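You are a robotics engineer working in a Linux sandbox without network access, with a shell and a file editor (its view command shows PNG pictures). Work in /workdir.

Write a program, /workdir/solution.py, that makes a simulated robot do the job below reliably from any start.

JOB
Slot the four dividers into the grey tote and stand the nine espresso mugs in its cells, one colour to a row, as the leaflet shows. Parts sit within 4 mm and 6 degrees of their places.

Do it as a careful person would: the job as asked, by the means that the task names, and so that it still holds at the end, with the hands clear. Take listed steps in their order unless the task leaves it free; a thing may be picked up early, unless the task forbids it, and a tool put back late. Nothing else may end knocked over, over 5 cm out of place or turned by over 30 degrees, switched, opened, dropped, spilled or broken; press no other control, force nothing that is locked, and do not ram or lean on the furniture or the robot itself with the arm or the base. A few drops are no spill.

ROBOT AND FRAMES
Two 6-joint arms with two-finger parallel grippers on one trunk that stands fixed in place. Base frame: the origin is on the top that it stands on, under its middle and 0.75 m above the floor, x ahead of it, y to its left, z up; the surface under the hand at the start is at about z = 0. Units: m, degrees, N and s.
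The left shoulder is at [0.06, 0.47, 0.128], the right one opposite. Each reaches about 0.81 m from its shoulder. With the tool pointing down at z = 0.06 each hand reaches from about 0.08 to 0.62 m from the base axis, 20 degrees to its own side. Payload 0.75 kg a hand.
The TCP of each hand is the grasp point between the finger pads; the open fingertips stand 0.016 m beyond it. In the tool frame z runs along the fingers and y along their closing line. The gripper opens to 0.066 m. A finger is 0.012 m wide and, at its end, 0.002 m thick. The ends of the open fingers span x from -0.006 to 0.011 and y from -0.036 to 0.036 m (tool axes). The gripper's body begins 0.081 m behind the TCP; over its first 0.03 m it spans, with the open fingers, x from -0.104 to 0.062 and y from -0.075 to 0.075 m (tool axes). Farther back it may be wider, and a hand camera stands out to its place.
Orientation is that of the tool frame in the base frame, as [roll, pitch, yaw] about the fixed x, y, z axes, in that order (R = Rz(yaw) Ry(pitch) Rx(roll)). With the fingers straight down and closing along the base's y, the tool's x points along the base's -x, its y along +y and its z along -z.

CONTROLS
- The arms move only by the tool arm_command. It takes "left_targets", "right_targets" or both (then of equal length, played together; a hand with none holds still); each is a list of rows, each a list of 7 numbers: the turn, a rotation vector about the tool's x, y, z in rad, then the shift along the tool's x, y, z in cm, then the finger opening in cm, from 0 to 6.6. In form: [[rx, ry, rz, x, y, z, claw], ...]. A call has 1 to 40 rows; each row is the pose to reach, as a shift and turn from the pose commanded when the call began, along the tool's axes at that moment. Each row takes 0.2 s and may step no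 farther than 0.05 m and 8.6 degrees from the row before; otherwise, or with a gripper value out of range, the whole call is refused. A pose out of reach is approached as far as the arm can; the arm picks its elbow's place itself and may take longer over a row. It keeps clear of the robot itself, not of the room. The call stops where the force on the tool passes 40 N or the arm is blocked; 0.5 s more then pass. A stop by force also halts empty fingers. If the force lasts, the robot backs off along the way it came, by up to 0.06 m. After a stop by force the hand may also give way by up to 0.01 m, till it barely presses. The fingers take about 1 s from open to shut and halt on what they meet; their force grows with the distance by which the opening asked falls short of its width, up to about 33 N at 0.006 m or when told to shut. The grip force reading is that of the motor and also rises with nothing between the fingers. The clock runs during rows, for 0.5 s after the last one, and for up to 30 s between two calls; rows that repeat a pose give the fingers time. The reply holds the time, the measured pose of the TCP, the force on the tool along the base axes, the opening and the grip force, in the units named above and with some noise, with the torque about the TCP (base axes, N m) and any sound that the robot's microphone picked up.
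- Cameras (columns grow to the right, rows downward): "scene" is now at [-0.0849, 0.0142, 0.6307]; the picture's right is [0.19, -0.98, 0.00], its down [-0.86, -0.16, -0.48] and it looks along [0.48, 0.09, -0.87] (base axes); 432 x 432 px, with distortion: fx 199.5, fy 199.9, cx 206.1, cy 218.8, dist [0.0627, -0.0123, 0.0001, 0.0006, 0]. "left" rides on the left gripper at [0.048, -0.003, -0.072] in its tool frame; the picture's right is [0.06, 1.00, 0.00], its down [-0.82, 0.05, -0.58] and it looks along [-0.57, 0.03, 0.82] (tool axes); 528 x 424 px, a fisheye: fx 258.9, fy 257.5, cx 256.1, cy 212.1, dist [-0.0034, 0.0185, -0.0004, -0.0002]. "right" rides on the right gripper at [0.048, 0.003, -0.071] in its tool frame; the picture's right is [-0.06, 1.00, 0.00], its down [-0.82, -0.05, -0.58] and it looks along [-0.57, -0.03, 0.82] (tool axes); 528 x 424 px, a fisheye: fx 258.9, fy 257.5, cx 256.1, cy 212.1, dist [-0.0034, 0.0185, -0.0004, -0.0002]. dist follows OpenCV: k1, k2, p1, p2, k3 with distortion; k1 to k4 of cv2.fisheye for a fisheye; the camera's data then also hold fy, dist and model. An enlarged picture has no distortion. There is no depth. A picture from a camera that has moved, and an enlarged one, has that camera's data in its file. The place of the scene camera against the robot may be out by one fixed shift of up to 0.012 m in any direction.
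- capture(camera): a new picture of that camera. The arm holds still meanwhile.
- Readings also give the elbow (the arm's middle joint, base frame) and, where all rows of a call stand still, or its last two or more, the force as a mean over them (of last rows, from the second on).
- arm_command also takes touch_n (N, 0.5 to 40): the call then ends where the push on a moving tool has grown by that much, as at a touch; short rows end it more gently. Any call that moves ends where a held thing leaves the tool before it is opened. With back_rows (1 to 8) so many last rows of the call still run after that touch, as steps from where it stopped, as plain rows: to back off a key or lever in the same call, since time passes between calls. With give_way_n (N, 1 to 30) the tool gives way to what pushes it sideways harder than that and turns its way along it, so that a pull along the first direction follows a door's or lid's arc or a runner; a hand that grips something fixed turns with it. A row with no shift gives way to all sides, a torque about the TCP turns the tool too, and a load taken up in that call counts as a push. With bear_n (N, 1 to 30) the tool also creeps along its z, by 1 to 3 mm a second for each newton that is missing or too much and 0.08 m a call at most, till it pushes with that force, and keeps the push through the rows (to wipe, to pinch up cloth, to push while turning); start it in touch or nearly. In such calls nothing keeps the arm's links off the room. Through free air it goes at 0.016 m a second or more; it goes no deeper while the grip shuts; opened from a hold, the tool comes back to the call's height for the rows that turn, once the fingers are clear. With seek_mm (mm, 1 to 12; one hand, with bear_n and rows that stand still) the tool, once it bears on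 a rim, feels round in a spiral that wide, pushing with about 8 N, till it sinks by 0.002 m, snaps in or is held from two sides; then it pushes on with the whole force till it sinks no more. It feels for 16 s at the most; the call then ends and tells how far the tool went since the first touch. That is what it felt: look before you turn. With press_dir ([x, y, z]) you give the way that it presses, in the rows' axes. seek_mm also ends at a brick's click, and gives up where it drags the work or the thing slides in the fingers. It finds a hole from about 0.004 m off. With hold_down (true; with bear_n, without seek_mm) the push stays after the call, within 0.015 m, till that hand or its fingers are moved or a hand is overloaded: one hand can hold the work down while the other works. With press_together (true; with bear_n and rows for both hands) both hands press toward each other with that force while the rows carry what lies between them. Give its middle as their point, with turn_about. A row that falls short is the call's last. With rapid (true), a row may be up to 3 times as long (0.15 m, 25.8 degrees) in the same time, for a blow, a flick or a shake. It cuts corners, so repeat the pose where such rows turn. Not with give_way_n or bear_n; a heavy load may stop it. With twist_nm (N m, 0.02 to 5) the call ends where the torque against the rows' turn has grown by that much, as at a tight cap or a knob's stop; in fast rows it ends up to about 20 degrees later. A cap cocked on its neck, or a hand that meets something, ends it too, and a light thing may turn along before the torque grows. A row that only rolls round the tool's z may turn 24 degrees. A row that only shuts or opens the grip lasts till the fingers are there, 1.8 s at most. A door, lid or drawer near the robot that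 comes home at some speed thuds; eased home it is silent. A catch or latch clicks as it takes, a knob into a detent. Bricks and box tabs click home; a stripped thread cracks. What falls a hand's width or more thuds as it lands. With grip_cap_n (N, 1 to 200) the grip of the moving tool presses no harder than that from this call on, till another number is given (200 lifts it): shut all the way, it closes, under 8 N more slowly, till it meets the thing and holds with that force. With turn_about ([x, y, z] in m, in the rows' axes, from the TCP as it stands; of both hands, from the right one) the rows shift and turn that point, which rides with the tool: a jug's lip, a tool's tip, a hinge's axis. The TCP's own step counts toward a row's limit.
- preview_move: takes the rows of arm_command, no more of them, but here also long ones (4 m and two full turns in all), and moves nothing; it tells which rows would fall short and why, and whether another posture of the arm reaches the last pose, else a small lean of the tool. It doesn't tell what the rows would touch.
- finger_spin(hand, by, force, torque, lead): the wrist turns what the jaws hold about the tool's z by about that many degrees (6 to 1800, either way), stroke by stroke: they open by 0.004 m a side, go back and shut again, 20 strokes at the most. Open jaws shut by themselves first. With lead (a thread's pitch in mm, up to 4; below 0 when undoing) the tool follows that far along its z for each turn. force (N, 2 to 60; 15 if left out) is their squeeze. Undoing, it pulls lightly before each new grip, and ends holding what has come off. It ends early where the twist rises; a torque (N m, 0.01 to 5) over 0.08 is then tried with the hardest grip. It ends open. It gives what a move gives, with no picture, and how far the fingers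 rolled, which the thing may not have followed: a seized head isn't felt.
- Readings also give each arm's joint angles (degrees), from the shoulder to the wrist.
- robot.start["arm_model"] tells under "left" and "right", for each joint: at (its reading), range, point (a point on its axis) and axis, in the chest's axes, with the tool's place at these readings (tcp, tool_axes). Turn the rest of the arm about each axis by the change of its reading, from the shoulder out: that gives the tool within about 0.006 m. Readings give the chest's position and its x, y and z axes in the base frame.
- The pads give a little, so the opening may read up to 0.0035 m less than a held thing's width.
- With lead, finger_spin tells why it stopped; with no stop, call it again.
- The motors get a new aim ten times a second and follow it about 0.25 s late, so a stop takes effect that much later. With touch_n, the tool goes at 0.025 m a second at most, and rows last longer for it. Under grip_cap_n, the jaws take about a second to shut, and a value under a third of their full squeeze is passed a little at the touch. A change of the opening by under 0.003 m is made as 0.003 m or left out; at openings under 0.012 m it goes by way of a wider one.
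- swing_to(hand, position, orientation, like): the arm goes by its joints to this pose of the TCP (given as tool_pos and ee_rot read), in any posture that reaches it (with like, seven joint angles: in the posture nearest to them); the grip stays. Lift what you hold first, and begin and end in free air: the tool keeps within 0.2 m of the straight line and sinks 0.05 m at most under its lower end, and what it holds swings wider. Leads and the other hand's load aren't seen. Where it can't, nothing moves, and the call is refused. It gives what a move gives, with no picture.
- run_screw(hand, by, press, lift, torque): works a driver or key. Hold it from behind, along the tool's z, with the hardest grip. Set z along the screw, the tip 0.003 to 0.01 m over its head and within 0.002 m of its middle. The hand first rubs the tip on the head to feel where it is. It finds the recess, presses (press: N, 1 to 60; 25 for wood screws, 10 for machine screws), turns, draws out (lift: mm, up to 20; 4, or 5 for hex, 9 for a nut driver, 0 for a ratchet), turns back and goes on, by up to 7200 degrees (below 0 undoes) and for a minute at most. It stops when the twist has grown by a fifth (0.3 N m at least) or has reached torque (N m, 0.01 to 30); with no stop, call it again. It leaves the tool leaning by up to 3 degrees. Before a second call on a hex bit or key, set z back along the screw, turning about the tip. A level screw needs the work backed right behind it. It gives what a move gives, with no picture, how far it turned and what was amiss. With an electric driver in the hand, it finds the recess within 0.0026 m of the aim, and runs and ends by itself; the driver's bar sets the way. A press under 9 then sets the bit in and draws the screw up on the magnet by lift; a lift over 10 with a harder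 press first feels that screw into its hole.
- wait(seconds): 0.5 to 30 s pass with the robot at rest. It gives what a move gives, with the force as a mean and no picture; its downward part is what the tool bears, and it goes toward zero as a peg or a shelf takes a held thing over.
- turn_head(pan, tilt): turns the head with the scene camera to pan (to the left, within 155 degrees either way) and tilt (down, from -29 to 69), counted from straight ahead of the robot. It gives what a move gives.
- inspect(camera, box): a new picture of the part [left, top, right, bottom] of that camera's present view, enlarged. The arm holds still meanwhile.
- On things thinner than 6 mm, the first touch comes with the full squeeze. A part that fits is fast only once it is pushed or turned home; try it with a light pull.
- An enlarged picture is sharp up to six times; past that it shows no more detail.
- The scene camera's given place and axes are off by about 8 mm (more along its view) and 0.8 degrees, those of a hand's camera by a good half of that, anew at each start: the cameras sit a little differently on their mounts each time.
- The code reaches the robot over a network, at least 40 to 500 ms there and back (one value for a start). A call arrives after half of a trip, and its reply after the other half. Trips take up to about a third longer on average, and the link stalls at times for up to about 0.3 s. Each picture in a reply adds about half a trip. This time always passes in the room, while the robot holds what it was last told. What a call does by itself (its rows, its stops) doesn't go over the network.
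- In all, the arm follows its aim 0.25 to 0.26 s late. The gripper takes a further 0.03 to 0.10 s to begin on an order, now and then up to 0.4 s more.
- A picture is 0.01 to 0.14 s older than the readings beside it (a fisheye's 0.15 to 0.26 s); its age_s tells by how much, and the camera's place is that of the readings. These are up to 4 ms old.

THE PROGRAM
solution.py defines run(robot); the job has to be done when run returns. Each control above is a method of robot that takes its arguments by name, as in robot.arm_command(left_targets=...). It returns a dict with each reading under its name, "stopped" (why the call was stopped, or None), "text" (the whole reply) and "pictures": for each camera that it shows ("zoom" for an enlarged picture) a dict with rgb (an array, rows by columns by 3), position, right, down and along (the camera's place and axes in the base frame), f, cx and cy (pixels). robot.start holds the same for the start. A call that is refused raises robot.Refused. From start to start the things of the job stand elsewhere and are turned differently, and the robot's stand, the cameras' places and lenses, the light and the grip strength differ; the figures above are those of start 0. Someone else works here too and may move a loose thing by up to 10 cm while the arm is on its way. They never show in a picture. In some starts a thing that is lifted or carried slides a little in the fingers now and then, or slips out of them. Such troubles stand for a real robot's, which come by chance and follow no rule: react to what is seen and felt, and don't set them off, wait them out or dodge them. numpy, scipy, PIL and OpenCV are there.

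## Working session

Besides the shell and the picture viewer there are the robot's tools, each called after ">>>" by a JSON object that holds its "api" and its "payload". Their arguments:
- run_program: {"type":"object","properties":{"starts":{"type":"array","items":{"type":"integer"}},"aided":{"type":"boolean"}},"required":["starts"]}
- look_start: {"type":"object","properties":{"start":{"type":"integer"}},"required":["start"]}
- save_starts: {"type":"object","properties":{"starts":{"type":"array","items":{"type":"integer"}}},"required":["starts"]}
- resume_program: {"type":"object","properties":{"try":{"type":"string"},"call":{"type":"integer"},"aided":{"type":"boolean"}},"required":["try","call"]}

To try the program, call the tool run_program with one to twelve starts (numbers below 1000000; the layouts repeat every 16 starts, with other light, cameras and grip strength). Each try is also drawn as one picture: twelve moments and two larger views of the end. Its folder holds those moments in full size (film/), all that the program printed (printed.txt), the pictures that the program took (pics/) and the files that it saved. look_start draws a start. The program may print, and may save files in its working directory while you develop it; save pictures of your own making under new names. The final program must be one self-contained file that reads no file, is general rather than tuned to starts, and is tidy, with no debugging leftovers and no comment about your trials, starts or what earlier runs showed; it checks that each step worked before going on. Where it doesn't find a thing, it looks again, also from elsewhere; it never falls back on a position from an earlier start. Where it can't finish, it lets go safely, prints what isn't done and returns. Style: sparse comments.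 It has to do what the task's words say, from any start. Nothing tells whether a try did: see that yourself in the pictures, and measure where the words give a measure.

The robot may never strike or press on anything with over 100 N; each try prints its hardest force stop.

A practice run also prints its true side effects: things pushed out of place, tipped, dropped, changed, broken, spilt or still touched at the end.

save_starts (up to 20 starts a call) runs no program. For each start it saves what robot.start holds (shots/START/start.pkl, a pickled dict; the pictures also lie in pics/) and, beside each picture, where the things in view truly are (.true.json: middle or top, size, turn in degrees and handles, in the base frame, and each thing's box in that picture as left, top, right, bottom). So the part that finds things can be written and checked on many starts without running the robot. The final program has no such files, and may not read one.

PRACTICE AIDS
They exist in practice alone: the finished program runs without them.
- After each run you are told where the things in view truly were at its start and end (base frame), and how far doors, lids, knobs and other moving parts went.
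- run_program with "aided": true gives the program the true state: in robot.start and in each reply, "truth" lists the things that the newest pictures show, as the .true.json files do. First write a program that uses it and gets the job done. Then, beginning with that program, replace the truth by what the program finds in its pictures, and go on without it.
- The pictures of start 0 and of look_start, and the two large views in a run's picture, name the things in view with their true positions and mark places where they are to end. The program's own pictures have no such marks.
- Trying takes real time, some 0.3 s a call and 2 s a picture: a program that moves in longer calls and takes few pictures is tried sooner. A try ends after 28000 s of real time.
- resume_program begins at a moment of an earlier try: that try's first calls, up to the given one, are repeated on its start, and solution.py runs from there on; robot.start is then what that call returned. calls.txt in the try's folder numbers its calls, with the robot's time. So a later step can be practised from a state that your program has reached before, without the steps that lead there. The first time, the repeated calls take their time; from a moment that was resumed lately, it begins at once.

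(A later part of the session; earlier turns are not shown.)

>>> {"api": "run_program", "payload": {"starts": [0], "aided": true}}

```text
start 0: the program ran to its end; ended at 5 s after 11 calls; force stops 0; side effects: none; picture: runs/003_start0/film.png
truly, at the start (base frame, m): grey tote middle [0.346, -0.048, 0.028], turned -85.0 degrees; long divider middle [0.37, -0.241, 0.028], turned 0.0 degrees; short divider middle [0.37, -0.205, 0.028], turned 0.0 degrees; long divider middle [0.37, -0.313, 0.028], turned 0.0 degrees; short divider middle [0.37, -0.277, 0.028], turned 0.0 degrees; blue espresso mug middle [0.372, 0.253, 0.03], turned -52.0 degrees; blue espresso mug middle [0.076, 0.335, 0.03], turned -158.0 degrees; blue espresso mug middle [0.613, 0.379, 0.03], turned 33.0 degrees; yellow espresso mug middle [0.239, 0.289, 0.03], turned -169.0 degrees; yellow espresso mug middle [0.465, 0.3, 0.03], turned -53.0 degrees; yellow espresso mug middle [0.374, 0.165, 0.03], turned -37.0 degrees; red espresso mug middle [0.465, 0.164, 0.03], turned -42.0 degrees; red espresso mug middle [0.368, 0.361, 0.03], turned -33.0 degrees; red espresso mug middle [0.158, 0.111, 0.03], turned -6.0 degrees; red ink valve middle [0.477, -0.445, 0.046], turned to 0.0 degrees (shut 0.0, open 90.0); pink hose plug middle [0.406, -0.503, 0.006], turned 179.0 degrees
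truly, at the end (base frame, m): grey tote middle [0.346, -0.048, 0.028], turned -85.0 degrees; long divider middle [0.37, -0.241, 0.028], turned 0.0 degrees; short divider middle [0.37, -0.205, 0.028], turned 0.0 degrees; long divider middle [0.37, -0.313, 0.028], turned 0.0 degrees; short divider middle [0.37, -0.277, 0.028], turned 0.0 degrees; blue espresso mug middle [0.372, 0.253, 0.03], turned -52.0 degrees; blue espresso mug middle [0.076, 0.335, 0.03], turned -158.0 degrees; blue espresso mug middle [0.613, 0.379, 0.03], turned 33.0 degrees; yellow espresso mug middle [0.239, 0.289, 0.03], turned -169.0 degrees; yellow espresso mug middle [0.465, 0.3, 0.03], turned -53.0 degrees; yellow espresso mug middle [0.374, 0.165, 0.03], turned -37.0 degrees; red espresso mug middle [0.465, 0.164, 0.03], turned -42.0 degrees; red espresso mug middle [0.368, 0.361, 0.03], turned -33.0 degrees; red espresso mug middle [0.158, 0.111, 0.03], turned -6.0 degrees; red ink valve middle [0.477, -0.445, 0.046], turned to 0.0 degrees (shut 0.0, open 90.0); pink hose plug middle [0.406, -0.503, 0.006], turned 179.0 degrees
truly, parts that move: red ink valve turns from 0 (shut) to 90 (open) degrees: 0 at the start, 0 to 0 on the way, 0 at the end
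an f, cx and cy of its own
leaf3 {'position': array([-0.0849,  0.0142,  0.6307]), 'right': array([ 0.1862, -0.9825,  0.    ]), 'down': array([-0.8593, -0.1628, -0.4848]), 'along': array([ 0.4764,  0.0903, -0.8746]), 'f': 1205.5, 'cx': 108.8, 'cy': 672.9, 'age_s': 0.044, 'rgb': (432, 432, 3)}
6.04 times; it has an f, cx and cy of its own
leaf4 {'position': array([-0.0849,  0.0142,  0.6307]), 'right': array([ 0.1862, -0.9825,  0.    ]), 'down': array([-0.8593, -0.1628, -0.4848]), 'along': array([ 0.4764,  0.0903, -0.8746]), 'f': 1227.1, 'cx': -265.0, 'cy': 678.2, 'age_s': 0.023, 'rgb': (432, 432, 3)}
6.15 times; it has an f, cx and cy of its own
tote {'position': array([-0.0849,  0.0142,  0.6307]), 'right': array([ 0.1862, -0.9825,  0.    ]), 'down': array([-0.8593, -0.1628, -0.4848]), 'along': array([ 0.4764,  0.0903, -0.8746]), 'f': 873.5, 'cx': 26.4, 'cy': 297.3, 'age_s': 0.042, 'rgb': (432, 432, 3)}
4.38 times; it has an f, cx and cy of its own
div {'position': array([-0.0849,  0.0142,  0.6307]), 'right': array([ 0.1862, -0.9825,  0.    ]), 'down': array([-0.8593, -0.1628, -0.4848]), 'along': array([ 0.4764,  0.0903, -0.8746]), 'f': 1027.7, 'cx': -312.3, 'cy': 298.4, 'age_s': 0.037, 'rgb': (432, 432, 3)}
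5.15 times; it has an f, cx and cy of its own
mugs {'position': array([-0.0849,  0.0142,  0.6307]), 'right': array([ 0.1862, -0.9825,  0.    ]), 'down': array([-0.8593, -0.1628, -0.4848]), 'along': array([ 0.4764,  0.0903, -0.8746]), 'f': 1023.9, 'cx': 437.4, 'cy': 400.0, 'age_s': 0.036, 'rgb': (432, 432, 3)}
5.13 times; it has an f, cx and cy of its own
rdiv {'position': array([ 0.3499, -0.466 ,  0.3234]), 'right': array([0.0596, 0.9982, 0.    ]), 'down': array([ 0.8255, -0.0494,  0.5623]), 'along': array([ 0.5612, -0.0334, -0.827 ]), 'f': 251.8, 'cx': -12.3, 'cy': 539.9, 'age_s': 0.221, 'rgb': (528, 528, 3)}
0.97 times; it has an f, cx and cy of its own
lmugs {'position': array([0.2993, 0.2319, 0.3281]), 'right': array([-0.0571,  0.9983,  0.0107]), 'down': array([0.8234, 0.0411, 0.566 ]), 'along': array([ 0.5645,  0.0411, -0.8244]), 'f': 464.1, 'cx': 202.3, 'cy': 397.2, 'age_s': 0.164, 'rgb': (528, 528, 3)}
1.79 times; it has an f, cx and cy of its own
ltote {'position': array([0.2993, 0.2319, 0.3281]), 'right': array([-0.0571,  0.9983,  0.0107]), 'down': array([0.8234, 0.0411, 0.566 ]), 'along': array([ 0.5645,  0.0411, -0.8244]), 'f': 241.1, 'cx': 516.8, 'cy': 516.8, 'age_s': 0.193, 'rgb': (528, 528, 3)}
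0.93 times; it has an f, cx and cy of its own
```

```bash
cd /workdir; ls -R runs/003_start0; cat runs/003_start0/calls.txt; cd runs/003_start0; python3 -c "
import cv2,numpy as np
r=lambda n:cv2.resize(cv2.imread(n+'.png'),(800,800),interpolation=cv2.INTER_CUBIC)
cv2.imwrite('/workdir/tmp/a.png',np.vstack([np.hstack([r('leaf1'),r('leaf2')]),np.hstack([r('leaf3'),r('leaf4')])]))
cv2.imwrite('/workdir/tmp/b.png',np.vstack([np.hstack([r('tote'),r('div')]),np.hstack([r('mugs'),r('lmugs')])]))
"
```

```text
runs/003_start0:
calls.txt
div.png
film
film.png
leaf.png
leaf1.png
leaf2.png
leaf3.png
leaf4.png
lmugs.png
ltote.png
mugs.png
pics
printed.txt
rdiv.png
solution.py
tote.png

runs/003_start0/film:
00_0s.png
01_0s.png
02_0s.png
03_0s.png
04_0s.png
05_0s.png
06_5s.png
07_5s.png
08_5s.png
09_5s.png
10_5s.png
11_5s.png

runs/003_start0/pics:
000_left.json
000_left.png
000_right.json
000_right.png
000_scene.json
000_scene.png
001_zoom.json
001_zoom.png
002_zoom.json
002_zoom.png
003_zoom.json
003_zoom.png
004_zoom.json
004_zoom.png
005_zoom.json
005_zoom.png
006_zoom.json
006_zoom.png
007_zoom.json
007_zoom.png
008_zoom.json
008_zoom.png
009_zoom.json
009_zoom.png
010_zoom.json
010_zoom.png
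011_zoom.json
011_zoom.png
1 0.2 s inspect
2 0.6 s inspect
3 1.0 s inspect
4 1.4 s inspect
5 1.9 s inspect
6 2.3 s inspect
7 2.7 s inspect
8 3.1 s inspect
9 3.6 s inspect
10 4.0 s inspect
11 4.4 s inspect
```

View /workdir/tmp/a.png

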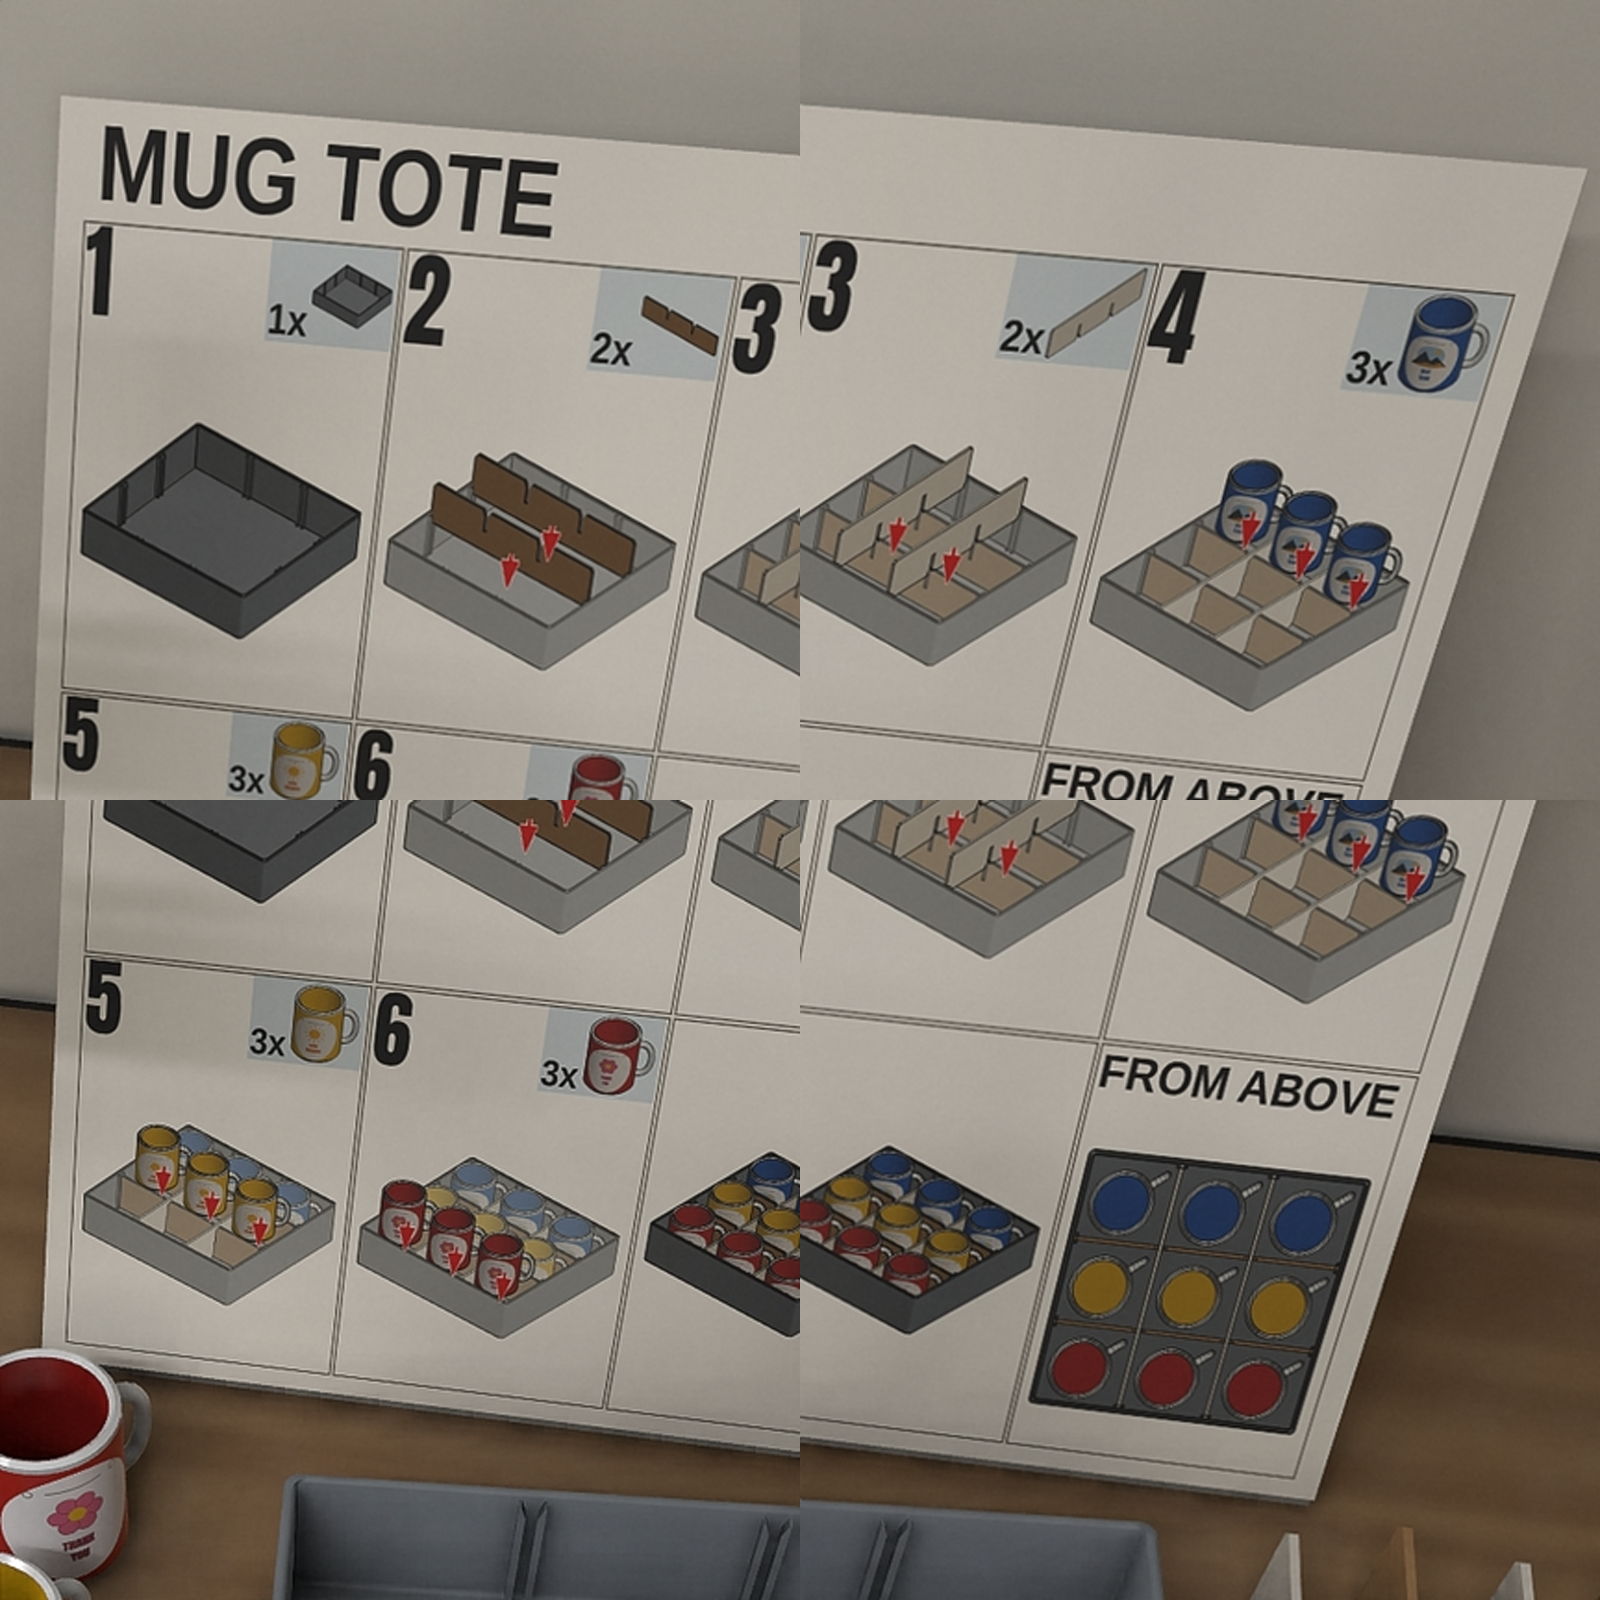

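View /workdir/tmp/b.png

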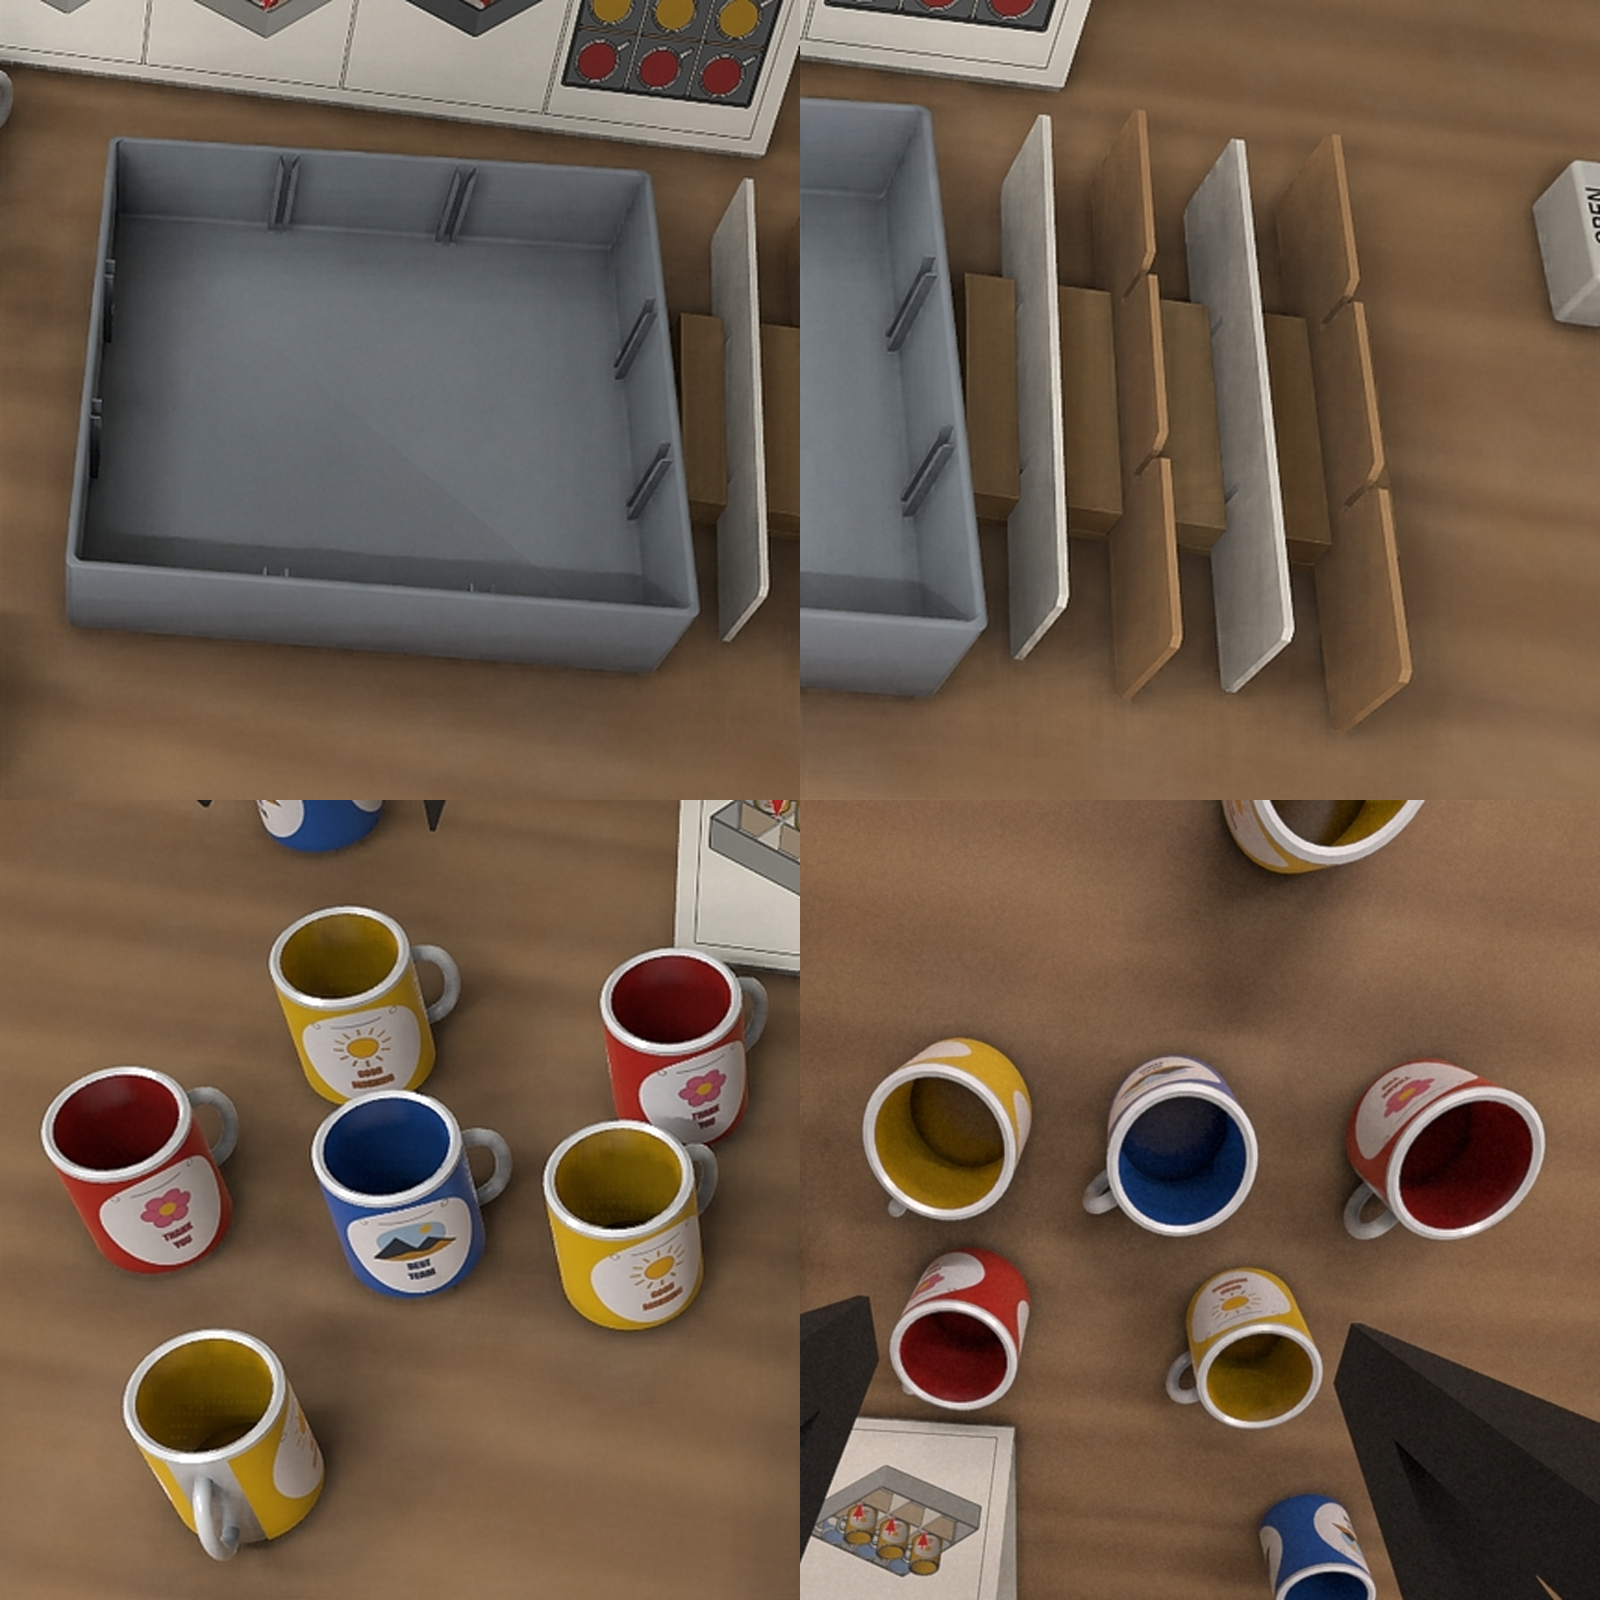

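View /workdir/runs/003_start0/film.png

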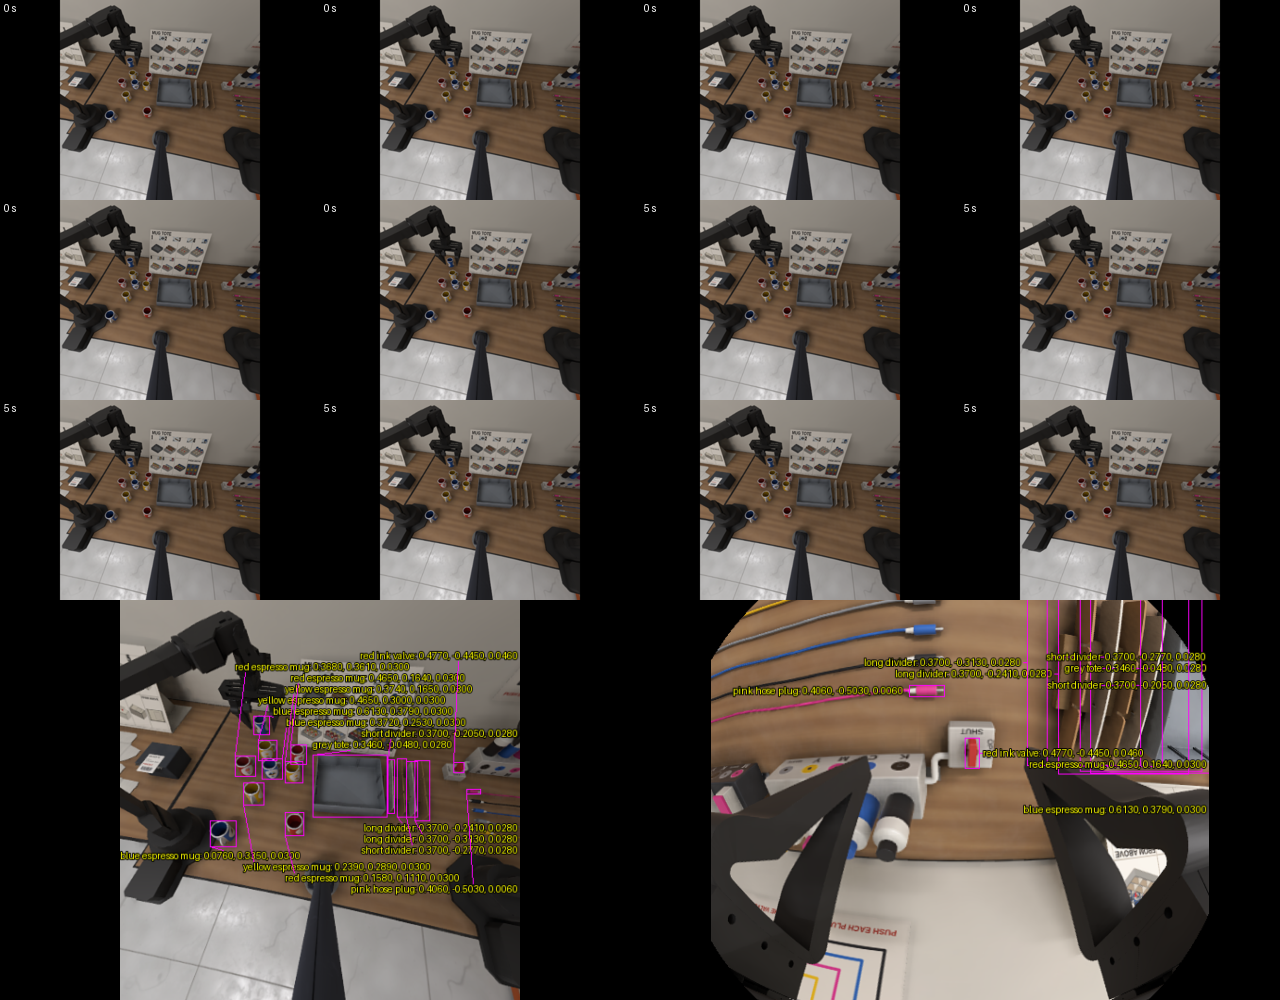

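```bash
cd /workdir
cat > solution.py <<'E'
import numpy as np, cv2, pickle
from scipy.spatial.transform import Rotation as Ro
np.set_printoptions(precision=4,suppress=True,linewidth=200)
def down(yaw): return Ro.from_euler('xyz',[180,0,180+yaw],degrees=True).as_matrix()
class Arm:
    def __init__(s,robot,side):
        s.robot=robot;s.side=side;s.read(robot.start);s.cp=s.p.copy();s.cR=s.R.copy();s.g=6.6
    def read(s,r):
        s.r=r;s.p=np.array(r[s.side+'_tool_pos']);s.R=Ro.from_euler('xyz',r[s.side+'_ee_rot'],degrees=True).as_matrix()
    def go(s,p,R=None,g=None,hold=0,step=.04,**kw):
        R=s.cR if R is None else R; g=s.g if g is None else g
        d=s.cR.T@(np.array(p)-s.cp); w=Ro.from_matrix(s.cR.T@R).as_rotvec()
        n=int(max(1,np.ceil(np.linalg.norm(d)/step),np.ceil(np.degrees(np.linalg.norm(w))/8)))
        rows=[[*(w*k/n),*(d*100*k/n),g] for k in range(1,n+1)]
        rows+=[rows[-1]]*hold
        r=s.robot.arm_command(**{s.side+'_targets':[[float(x) for x in q] for q in rows]},**kw)
        s.cp=np.array(p,float);s.cR=R;s.g=g;s.read(r)
        print(s.side,'t',r['clock'],'cmd',s.cp,'err mm',(s.p-s.cp)*1e3,'rot',np.degrees(Ro.from_matrix(s.R@s.cR.T).as_rotvec()).round(2),'F',r[s.side+'_contact_force'],r['stopped'],list(r['pictures']))
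        return r
def run(robot):
    L=Arm(robot,'left');A=Arm(robot,'right')
    r=A.go([.35,-.3,.25],down(0));print(r['text']);print(r.keys())
    r=A.go([.33,-.05,.2],down(5))
    robot.capture(camera='right')
    r=A.go([.33,-.05,.11],down(5),hold=2)
    robot.capture(camera='right')
    robot.capture(camera='scene')
    for d in [1,1,1,1,1,-1,-1,-1,-1,-1]:
        A.go(A.cp+[d*.001,0,0])
    for d in [1,1,1,1,1,-1,-1,-1,-1,-1]:
        A.go(A.cp+[0,d*.001,0])
    for d in [1,1,1,1,1,-1,-1,-1,-1,-1]:
        A.go(A.cp+[0,0,d*.001])
    r=robot.wait(seconds=3);print(r['text'])
    r=A.go([.38,-.015,.075],down(5),hold=2)
    robot.capture(camera='right')
    robot.inspect(camera='right',box=[190,170,330,310])
    print(robot.preview_move(right_targets=[[0,0,0,-40,0,0,6.6]])['text'])
    r=A.go([.38,-.015,.12],down(5),g=0,hold=5)
    robot.capture(camera='right')
    r=A.go([.35,-.05,.12],down(95),g=2)
    robot.capture(camera='right')
    robot.inspect(camera='scene',box=[190,110,310,230])
E
```

```text
(no output)
```

>>> {"api": "run_program", "payload": {"starts": [0]}}

```text
start 0: the program ran to its end; ended at 49 s after 46 calls; force stops 0; side effects: none; picture: runs/004_start0/film.png
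truly, at the start (base frame, m): grey tote middle [0.346, -0.048, 0.028], turned -85.0 degrees; long divider middle [0.37, -0.241, 0.028], turned 0.0 degrees; short divider middle [0.37, -0.205, 0.028], turned 0.0 degrees; long divider middle [0.37, -0.313, 0.028], turned 0.0 degrees; short divider middle [0.37, -0.277, 0.028], turned 0.0 degrees; blue espresso mug middle [0.372, 0.253, 0.03], turned -52.0 degrees; blue espresso mug middle [0.076, 0.335, 0.03], turned -158.0 degrees; blue espresso mug middle [0.613, 0.379, 0.03], turned 33.0 degrees; yellow espresso mug middle [0.239, 0.289, 0.03], turned -169.0 degrees; yellow espresso mug middle [0.465, 0.3, 0.03], turned -53.0 degrees; yellow espresso mug middle [0.374, 0.165, 0.03], turned -37.0 degrees; red espresso mug middle [0.465, 0.164, 0.03], turned -42.0 degrees; red espresso mug middle [0.368, 0.361, 0.03], turned -33.0 degrees; red espresso mug middle [0.158, 0.111, 0.03], turned -6.0 degrees; red ink valve middle [0.477, -0.445, 0.046], turned to 0.0 degrees (shut 0.0, open 90.0); pink hose plug middle [0.406, -0.503, 0.006], turned 179.0 degrees
truly, at the end (base frame, m): grey tote middle [0.346, -0.048, 0.028], turned -85.0 degrees; long divider middle [0.37, -0.241, 0.028], turned 0.0 degrees; short divider middle [0.37, -0.205, 0.028], turned 0.0 degrees; long divider middle [0.37, -0.313, 0.028], turned 0.0 degrees; short divider middle [0.37, -0.277, 0.028], turned 0.0 degrees; blue espresso mug middle [0.372, 0.253, 0.03], turned -52.0 degrees; blue espresso mug middle [0.076, 0.335, 0.03], turned -158.0 degrees; blue espresso mug middle [0.613, 0.379, 0.03], turned 33.0 degrees; yellow espresso mug middle [0.239, 0.289, 0.03], turned -169.0 degrees; yellow espresso mug middle [0.465, 0.3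, 0.03], turned -53.0 degrees; yellow espresso mug middle [0.374, 0.165, 0.03], turned -37.0 degrees; red espresso mug middle [0.465, 0.164, 0.03], turned -42.0 degrees; red espresso mug middle [0.368, 0.361, 0.03], turned -33.0 degrees; red espresso mug middle [0.158, 0.111, 0.03], turned -6.0 degrees; tote leaflet middle [0.634, -0.02, 0.133], turned -90.0 degrees; red ink valve middle [0.477, -0.445, 0.046], turned to 0.0 degrees (shut 0.0, open 90.0)
truly, parts that move: red ink valve turns from 0 (shut) to 90 (open) degrees: 0 at the start, 0 to 0 on the way, 0 at the end
 F [4.7, 6.0, 1.9] None []
right t 27.4 cmd [ 0.33  -0.05   0.111] err mm [ 1.1 -1.2 -8.8] rot [-1.39 -0.22  0.1 ] F [2.5, 4.1, -0.2] None []
right t 28.4 cmd [ 0.33  -0.05   0.112] err mm [ 1.1 -1.2 -9.8] rot [-1.39 -0.22  0.1 ] F [0.4, 2.1, -1.3] None []
right t 29.4 cmd [ 0.33  -0.05   0.113] err mm [  0.9  -1.8 -10.6] rot [-1.59 -0.14  0.1 ] F [-1.5, -2.3, -2.4] None []
right t 30.3 cmd [ 0.33  -0.05   0.114] err mm [  0.8  -2.1 -11.4] rot [-1.59 -0.14  0.1 ] F [0.3, -0.5, -1.9] None []
right t 31.3 cmd [ 0.33  -0.05   0.115] err mm [  0.8  -2.  -12.2] rot [-1.59 -0.14  0.1 ] F [-0.9, 0.0, -2.9] None []
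right t 32.3 cmd [ 0.33  -0.05   0.114] err mm [  0.5  -2.1 -11. ] rot [-1.59 -0.14  0.1 ] F [0.1, -0.7, -2.0] None []
right t 33.3 cmd [ 0.33  -0.05   0.113] err mm [ 0.6 -2.  -9.8] rot [-1.59 -0.14  0.1 ] F [-0.2, -0.5, -1.9] None []
right t 34.2 cmd [ 0.33  -0.05   0.112] err mm [ 0.6 -2.  -8.7] rot [-1.59 -0.14  0.1 ] F [2.4, 3.1, -0.3] None []
right t 35.2 cmd [ 0.33  -0.05   0.111] err mm [ 0.6 -2.  -7.6] rot [-1.49 -0.13  0.1 ] F [1.8, 2.2, -0.2] None []
right t 36.2 cmd [ 0.33 -0.05  0.11] err mm [ 0.9 -1.6 -6.6] rot [-1.39 -0.22  0.1 ] F [1.0, 1.9, 1.1] None []
clock: 40.0
left_tool_pos: [0.3455, 0.2356, 0.2572]
left_ee_rot: [179.6, -0.7, 180.0]
left_contact_force: [-0.2, -0.3, 0.8]
left_mean force: [0.08, -0.26, 0.01]
left_ft_torque: [0.02, -0.03, -0.01]
left_grip_width: 0.066
left_finger_force: 0.1
left_joint angles: [39.3, 2.7, 0.0, 81.2, 0.1, 96.9, 39.2]
left_elbow: [0.1169, 0.4231, 0.4251]
right_tool_pos: [0.331, -0.0516, 0.1034]
right_ee_rot: [-178.6, 0.1, -174.9]
right_contact_force: [1.4, 2.3, 0.8]
right_mean force: [1.02, 1.9, 0.58]
right_ft_torque: [-0.16, 0.09, -0.04]
right_grip_width: 0.066
right_finger_force: 0.1
right_joint angles: [57.4, 31.2, 0.0, 68.4, -0.9, 81.4, 52.5]
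right_elbow: [0.171, -0.296, 0.3539]
chest position: [0.0001, -0.0001, 0.128]
chest axes: [[1.0, 0.0, 0.0], [0.0, 1.0, 0.0], [0.0, 0.0, 1.0]]
head pan, tilt: [10.7, 61.0]
right t 41.6 cmd [ 0.38  -0.015  0.075] err mm [ 0.6 -2.7 -4. ] rot [-1.06 -0.5   0.1 ] F [-8.5, -11.6, -1.3] None []
right hand would fall short: row 1 (row 1: the arm is stretched; short by 0.354 m and 0.0 degrees; no clear posture reaches the last pose from here)
right t 44.9 cmd [ 0.38  -0.015  0.12 ] err mm [ 0.5 -1.3 -6.8] rot [-0.99 -0.19  0.1 ] F [-7.9, -9.9, -3.4] None []
right t 48.4 cmd [ 0.35 -0.05  0.12] err mm [  2.7  -1.6 -13.9] rot [-1.84  0.35 -0.31] F [8.8, 11.2, 1.0] None []
```

```bash
cd /workdir/runs/004_start0; grep -v "^left_\|^chest" printed.txt | head -48; ls pics; python3 -c "
import cv2,numpy as np,glob
f=sorted(glob.glob('pics/*.png'))[3:]
ims=[cv2.imread(x) for x in f]
print(f)
ims=[cv2.copyMakeBorder(i,0,528-i.shape[0],0,528-i.shape[1],0) for i in ims]
while len(ims)%3: ims.append(ims[0]*0)
cv2.imwrite('/workdir/tmp/a.png',np.vstack([np.hstack(ims[k:k+3]) for k in range(0,len(ims),3)]))
"
```

```text
right t 1.7 cmd [ 0.35 -0.3   0.25] err mm [-2.7 -1.4 -2.3] rot [-0.5  0.4  0.1] F [-6.2, -3.2, -2.1] None []
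clock: 1.7
right_tool_pos: [0.3473, -0.3014, 0.2477]
right_ee_rot: [-179.5, -0.4, -179.9]
right_contact_force: [-6.2, -3.2, -2.1]
right_ft_torque: [-0.09, 0.28, 0.01]
right_grip_width: 0.066
right_finger_force: 0.1
right_joint angles: [30.5, -4.6, 0.0, 91.6, -0.2, 93.6, 30.4]
right_elbow: [0.0911, -0.452, 0.432]
right joints allow a turn about the tool's z of: [140.0, -200.0]
head pan, tilt: [10.7, 61.0]
dict_keys(['stopped', 'text', 'clock', 'left_tool_pos', 'left_ee_rot', 'left_contact_force', 'left_ft_torque', 'left_grip_width', 'left_finger_force', 'left_joint angles', 'left_elbow', 'right_tool_pos', 'right_ee_rot', 'right_contact_force', 'right_ft_torque', 'right_grip_width', 'right_finger_force', 'right_joint angles', 'right_elbow', "right joints allow a turn about the tool's z of", 'chest position', 'chest axes', 'head pan, tilt', 'pictures'])
right t 3.9 cmd [ 0.33 -0.05  0.2 ] err mm [-0.6 -1.  -4.7] rot [-0.96 -0.49  0.1 ] F [-6.0, -9.9, -4.1] None []
right t 6.0 cmd [ 0.33 -0.05  0.11] err mm [0.  0.  0.7] rot [-0.54 -0.75  0.1 ] F [0.6, 1.3, 2.6] None []
right t 7.8 cmd [ 0.331 -0.05   0.11 ] err mm [-0.4 -0.2 -0.4] rot [-0.74 -0.67  0.2 ] F [-1.9, -1.6, 0.3] None []
right t 8.8 cmd [ 0.332 -0.05   0.11 ] err mm [-0.5 -0.6 -0.4] rot [-0.74 -0.67  0.2 ] F [-2.2, -1.7, 1.2] None []
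right t 9.8 cmd [ 0.333 -0.05   0.11 ] err mm [-1.  -1.2 -2.9] rot [-0.96 -0.49  0.2 ] F [-4.9, -7.9, -1.4] None []
right t 10.8 cmd [ 0.334 -0.05   0.11 ] err mm [-0.6 -1.9 -3.9] rot [-1.06 -0.5   0.2 ] F [-5.3, -8.7, -2.0] None []
right t 11.7 cmd [ 0.335 -0.05   0.11 ] err mm [-1.3 -1.6 -3.9] rot [-0.96 -0.49  0.2 ] F [-5.2, -8.5, -1.1] None []
right t 12.7 cmd [ 0.334 -0.05   0.11 ] err mm [ 0.1 -1.7 -4. ] rot [-0.96 -0.49  0.2 ] F [-4.0, -6.6, -0.9] None []
right t 13.7 cmd [ 0.333 -0.05   0.11 ] err mm [ 1.2 -1.7 -4. ] rot [-0.96 -0.49  0.2 ] F [-3.1, -4.3, 0.3] None []
right t 14.7 cmd [ 0.332 -0.05   0.11 ] err mm [ 2.2 -1.7 -4. ] rot [-0.96 -0.49  0.2 ] F [-0.1, 0.2, 1.2] None []
right t 15.7 cmd [ 0.331 -0.05   0.11 ] err mm [ 3.1 -1.8 -4.1] rot [-0.96 -0.49  0.1 ] F [2.8, 4.1, 1.6] None []
right t 16.6 cmd [ 0.33 -0.05  0.11] err mm [ 3.2 -2.2 -5.6] rot [-1.17 -0.4   0.1 ] F [4.0, 4.9, 2.1] None []
right t 17.6 cmd [ 0.33  -0.049  0.11 ] err mm [ 2.8 -3.1 -5.6] rot [-1.17 -0.4   0.1 ] F [1.1, 1.3, 0.5] None []
right t 18.6 cmd [ 0.33  -0.048  0.11 ] err mm [ 1.9 -3.3 -5.5] rot [-1.17 -0.4   0.1 ] F [-3.1, -5.3, -1.1] None []
right t 19.6 cmd [ 0.33  -0.047  0.11 ] err mm [ 2.1 -3.9 -4.8] rot [-1.06 -0.5   0.1 ] F [-4.6, -6.5, -1.9] None []
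right t 20.6 cmd [ 0.33  -0.046  0.11 ] err mm [ 2.7 -3.5 -3.5] rot [-0.95 -0.59  0.1 ] F [-5.5, -9.2, -0.9] None []
right t 21.5 cmd [ 0.33  -0.045  0.11 ] err mm [ 2.5 -4.2 -3.3] rot [-0.95 -0.59  0.1 ] F [-4.4, -9.0, -1.5] None []
right t 22.5 cmd [ 0.33  -0.046  0.11 ] err mm [ 2.6 -3.  -3.2] rot [-0.95 -0.59  0.1 ] F [-4.8, -9.0, -2.6] None []
right t 23.5 cmd [ 0.33  -0.047  0.11 ] err mm [ 2.6 -2.  -3.2] rot [-0.95 -0.59  0.1 ] F [-0.3, -1.7, 0.9] None []
right t 24.5 cmd [ 0.33  -0.048  0.11 ] err mm [ 2.5 -1.2 -3.6] rot [-0.96 -0.49  0.1 ] F [3.3, 4.1, 1.8] None []
right t 25.5 cmd [ 0.33  -0.049  0.11 ] err mm [ 1.7 -1.1 -5.9] rot [-1.28 -0.31  0.1 ] F [2.9, 6.5, 2.7] None []
right t 26.4 cmd [ 0.33 -0.05  0.11] err mm [ 1.1 -1.1 -7.8] rot [-1.39 -0.22  0.1 ] F [4.7, 6.0, 1.9] None []
right t 27.4 cmd [ 0.33  -0.05   0.111] err mm [ 1.1 -1.2 -8.8] rot [-1.39 -0.22  0.1 ] F [2.5, 4.1, -0.2] None []
right t 28.4 cmd [ 0.33  -0.05   0.112] err mm [ 1.1 -1.2 -9.8] rot [-1.39 -0.22  0.1 ] F [0.4, 2.1, -1.3] None []
right t 29.4 cmd [ 0.33  -0.05   0.113] err mm [  0.9  -1.8 -10.6] rot [-1.59 -0.14  0.1 ] F [-1.5, -2.3, -2.4] None []
right t 30.3 cmd [ 0.33  -0.05   0.114] err mm [  0.8  -2.1 -11.4] rot [-1.59 -0.14  0.1 ] F [0.3, -0.5, -1.9] None []
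right t 31.3 cmd [ 0.33  -0.05   0.115] err mm [  0.8  -2.  -12.2] rot [-1.59 -0.14  0.1 ] F [-0.9, 0.0, -2.9] None []
right t 32.3 cmd [ 0.33  -0.05   0.114] err mm [  0.5  -2.1 -11. ] rot [-1.59 -0.14  0.1 ] F [0.1, -0.7, -2.0] None []
right t 33.3 cmd [ 0.33  -0.05   0.113] err mm [ 0.6 -2.  -9.8] rot [-1.59 -0.14  0.1 ] F [-0.2, -0.5, -1.9] None []
right t 34.2 cmd [ 0.33  -0.05   0.112] err mm [ 0.6 -2.  -8.7] rot [-1.59 -0.14  0.1 ] F [2.4, 3.1, -0.3] None []
right t 35.2 cmd [ 0.33  -0.05   0.111] err mm [ 0.6 -2.  -7.6] rot [-1.49 -0.13  0.1 ] F [1.8, 2.2, -0.2] None []
right t 36.2 cmd [ 0.33 -0.05  0.11] err mm [ 0.9 -1.6 -6.6] rot [-1.39 -0.22  0.1 ] F [1.0, 1.9, 1.1] None []
clock: 40.0
right_tool_pos: [0.331, -0.0516, 0.1034]
right_ee_rot: [-178.6, 0.1, -174.9]
000_left.json
000_left.png
000_right.json
000_right.png
000_scene.json
000_scene.png
003_right.json
003_right.png
006_right.json
006_right.png
007_scene.json
007_scene.png
046_right.json
046_right.png
047_zoom.json
047_zoom.png
050_right.json
050_right.png
053_right.json
053_right.png
054_zoom.json
054_zoom.png
['pics/003_right.png', 'pics/006_right.png', 'pics/007_scene.png', 'pics/046_right.png', 'pics/047_zoom.png', 'pics/050_right.png', 'pics/053_right.png', 'pics/054_zoom.png']
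```

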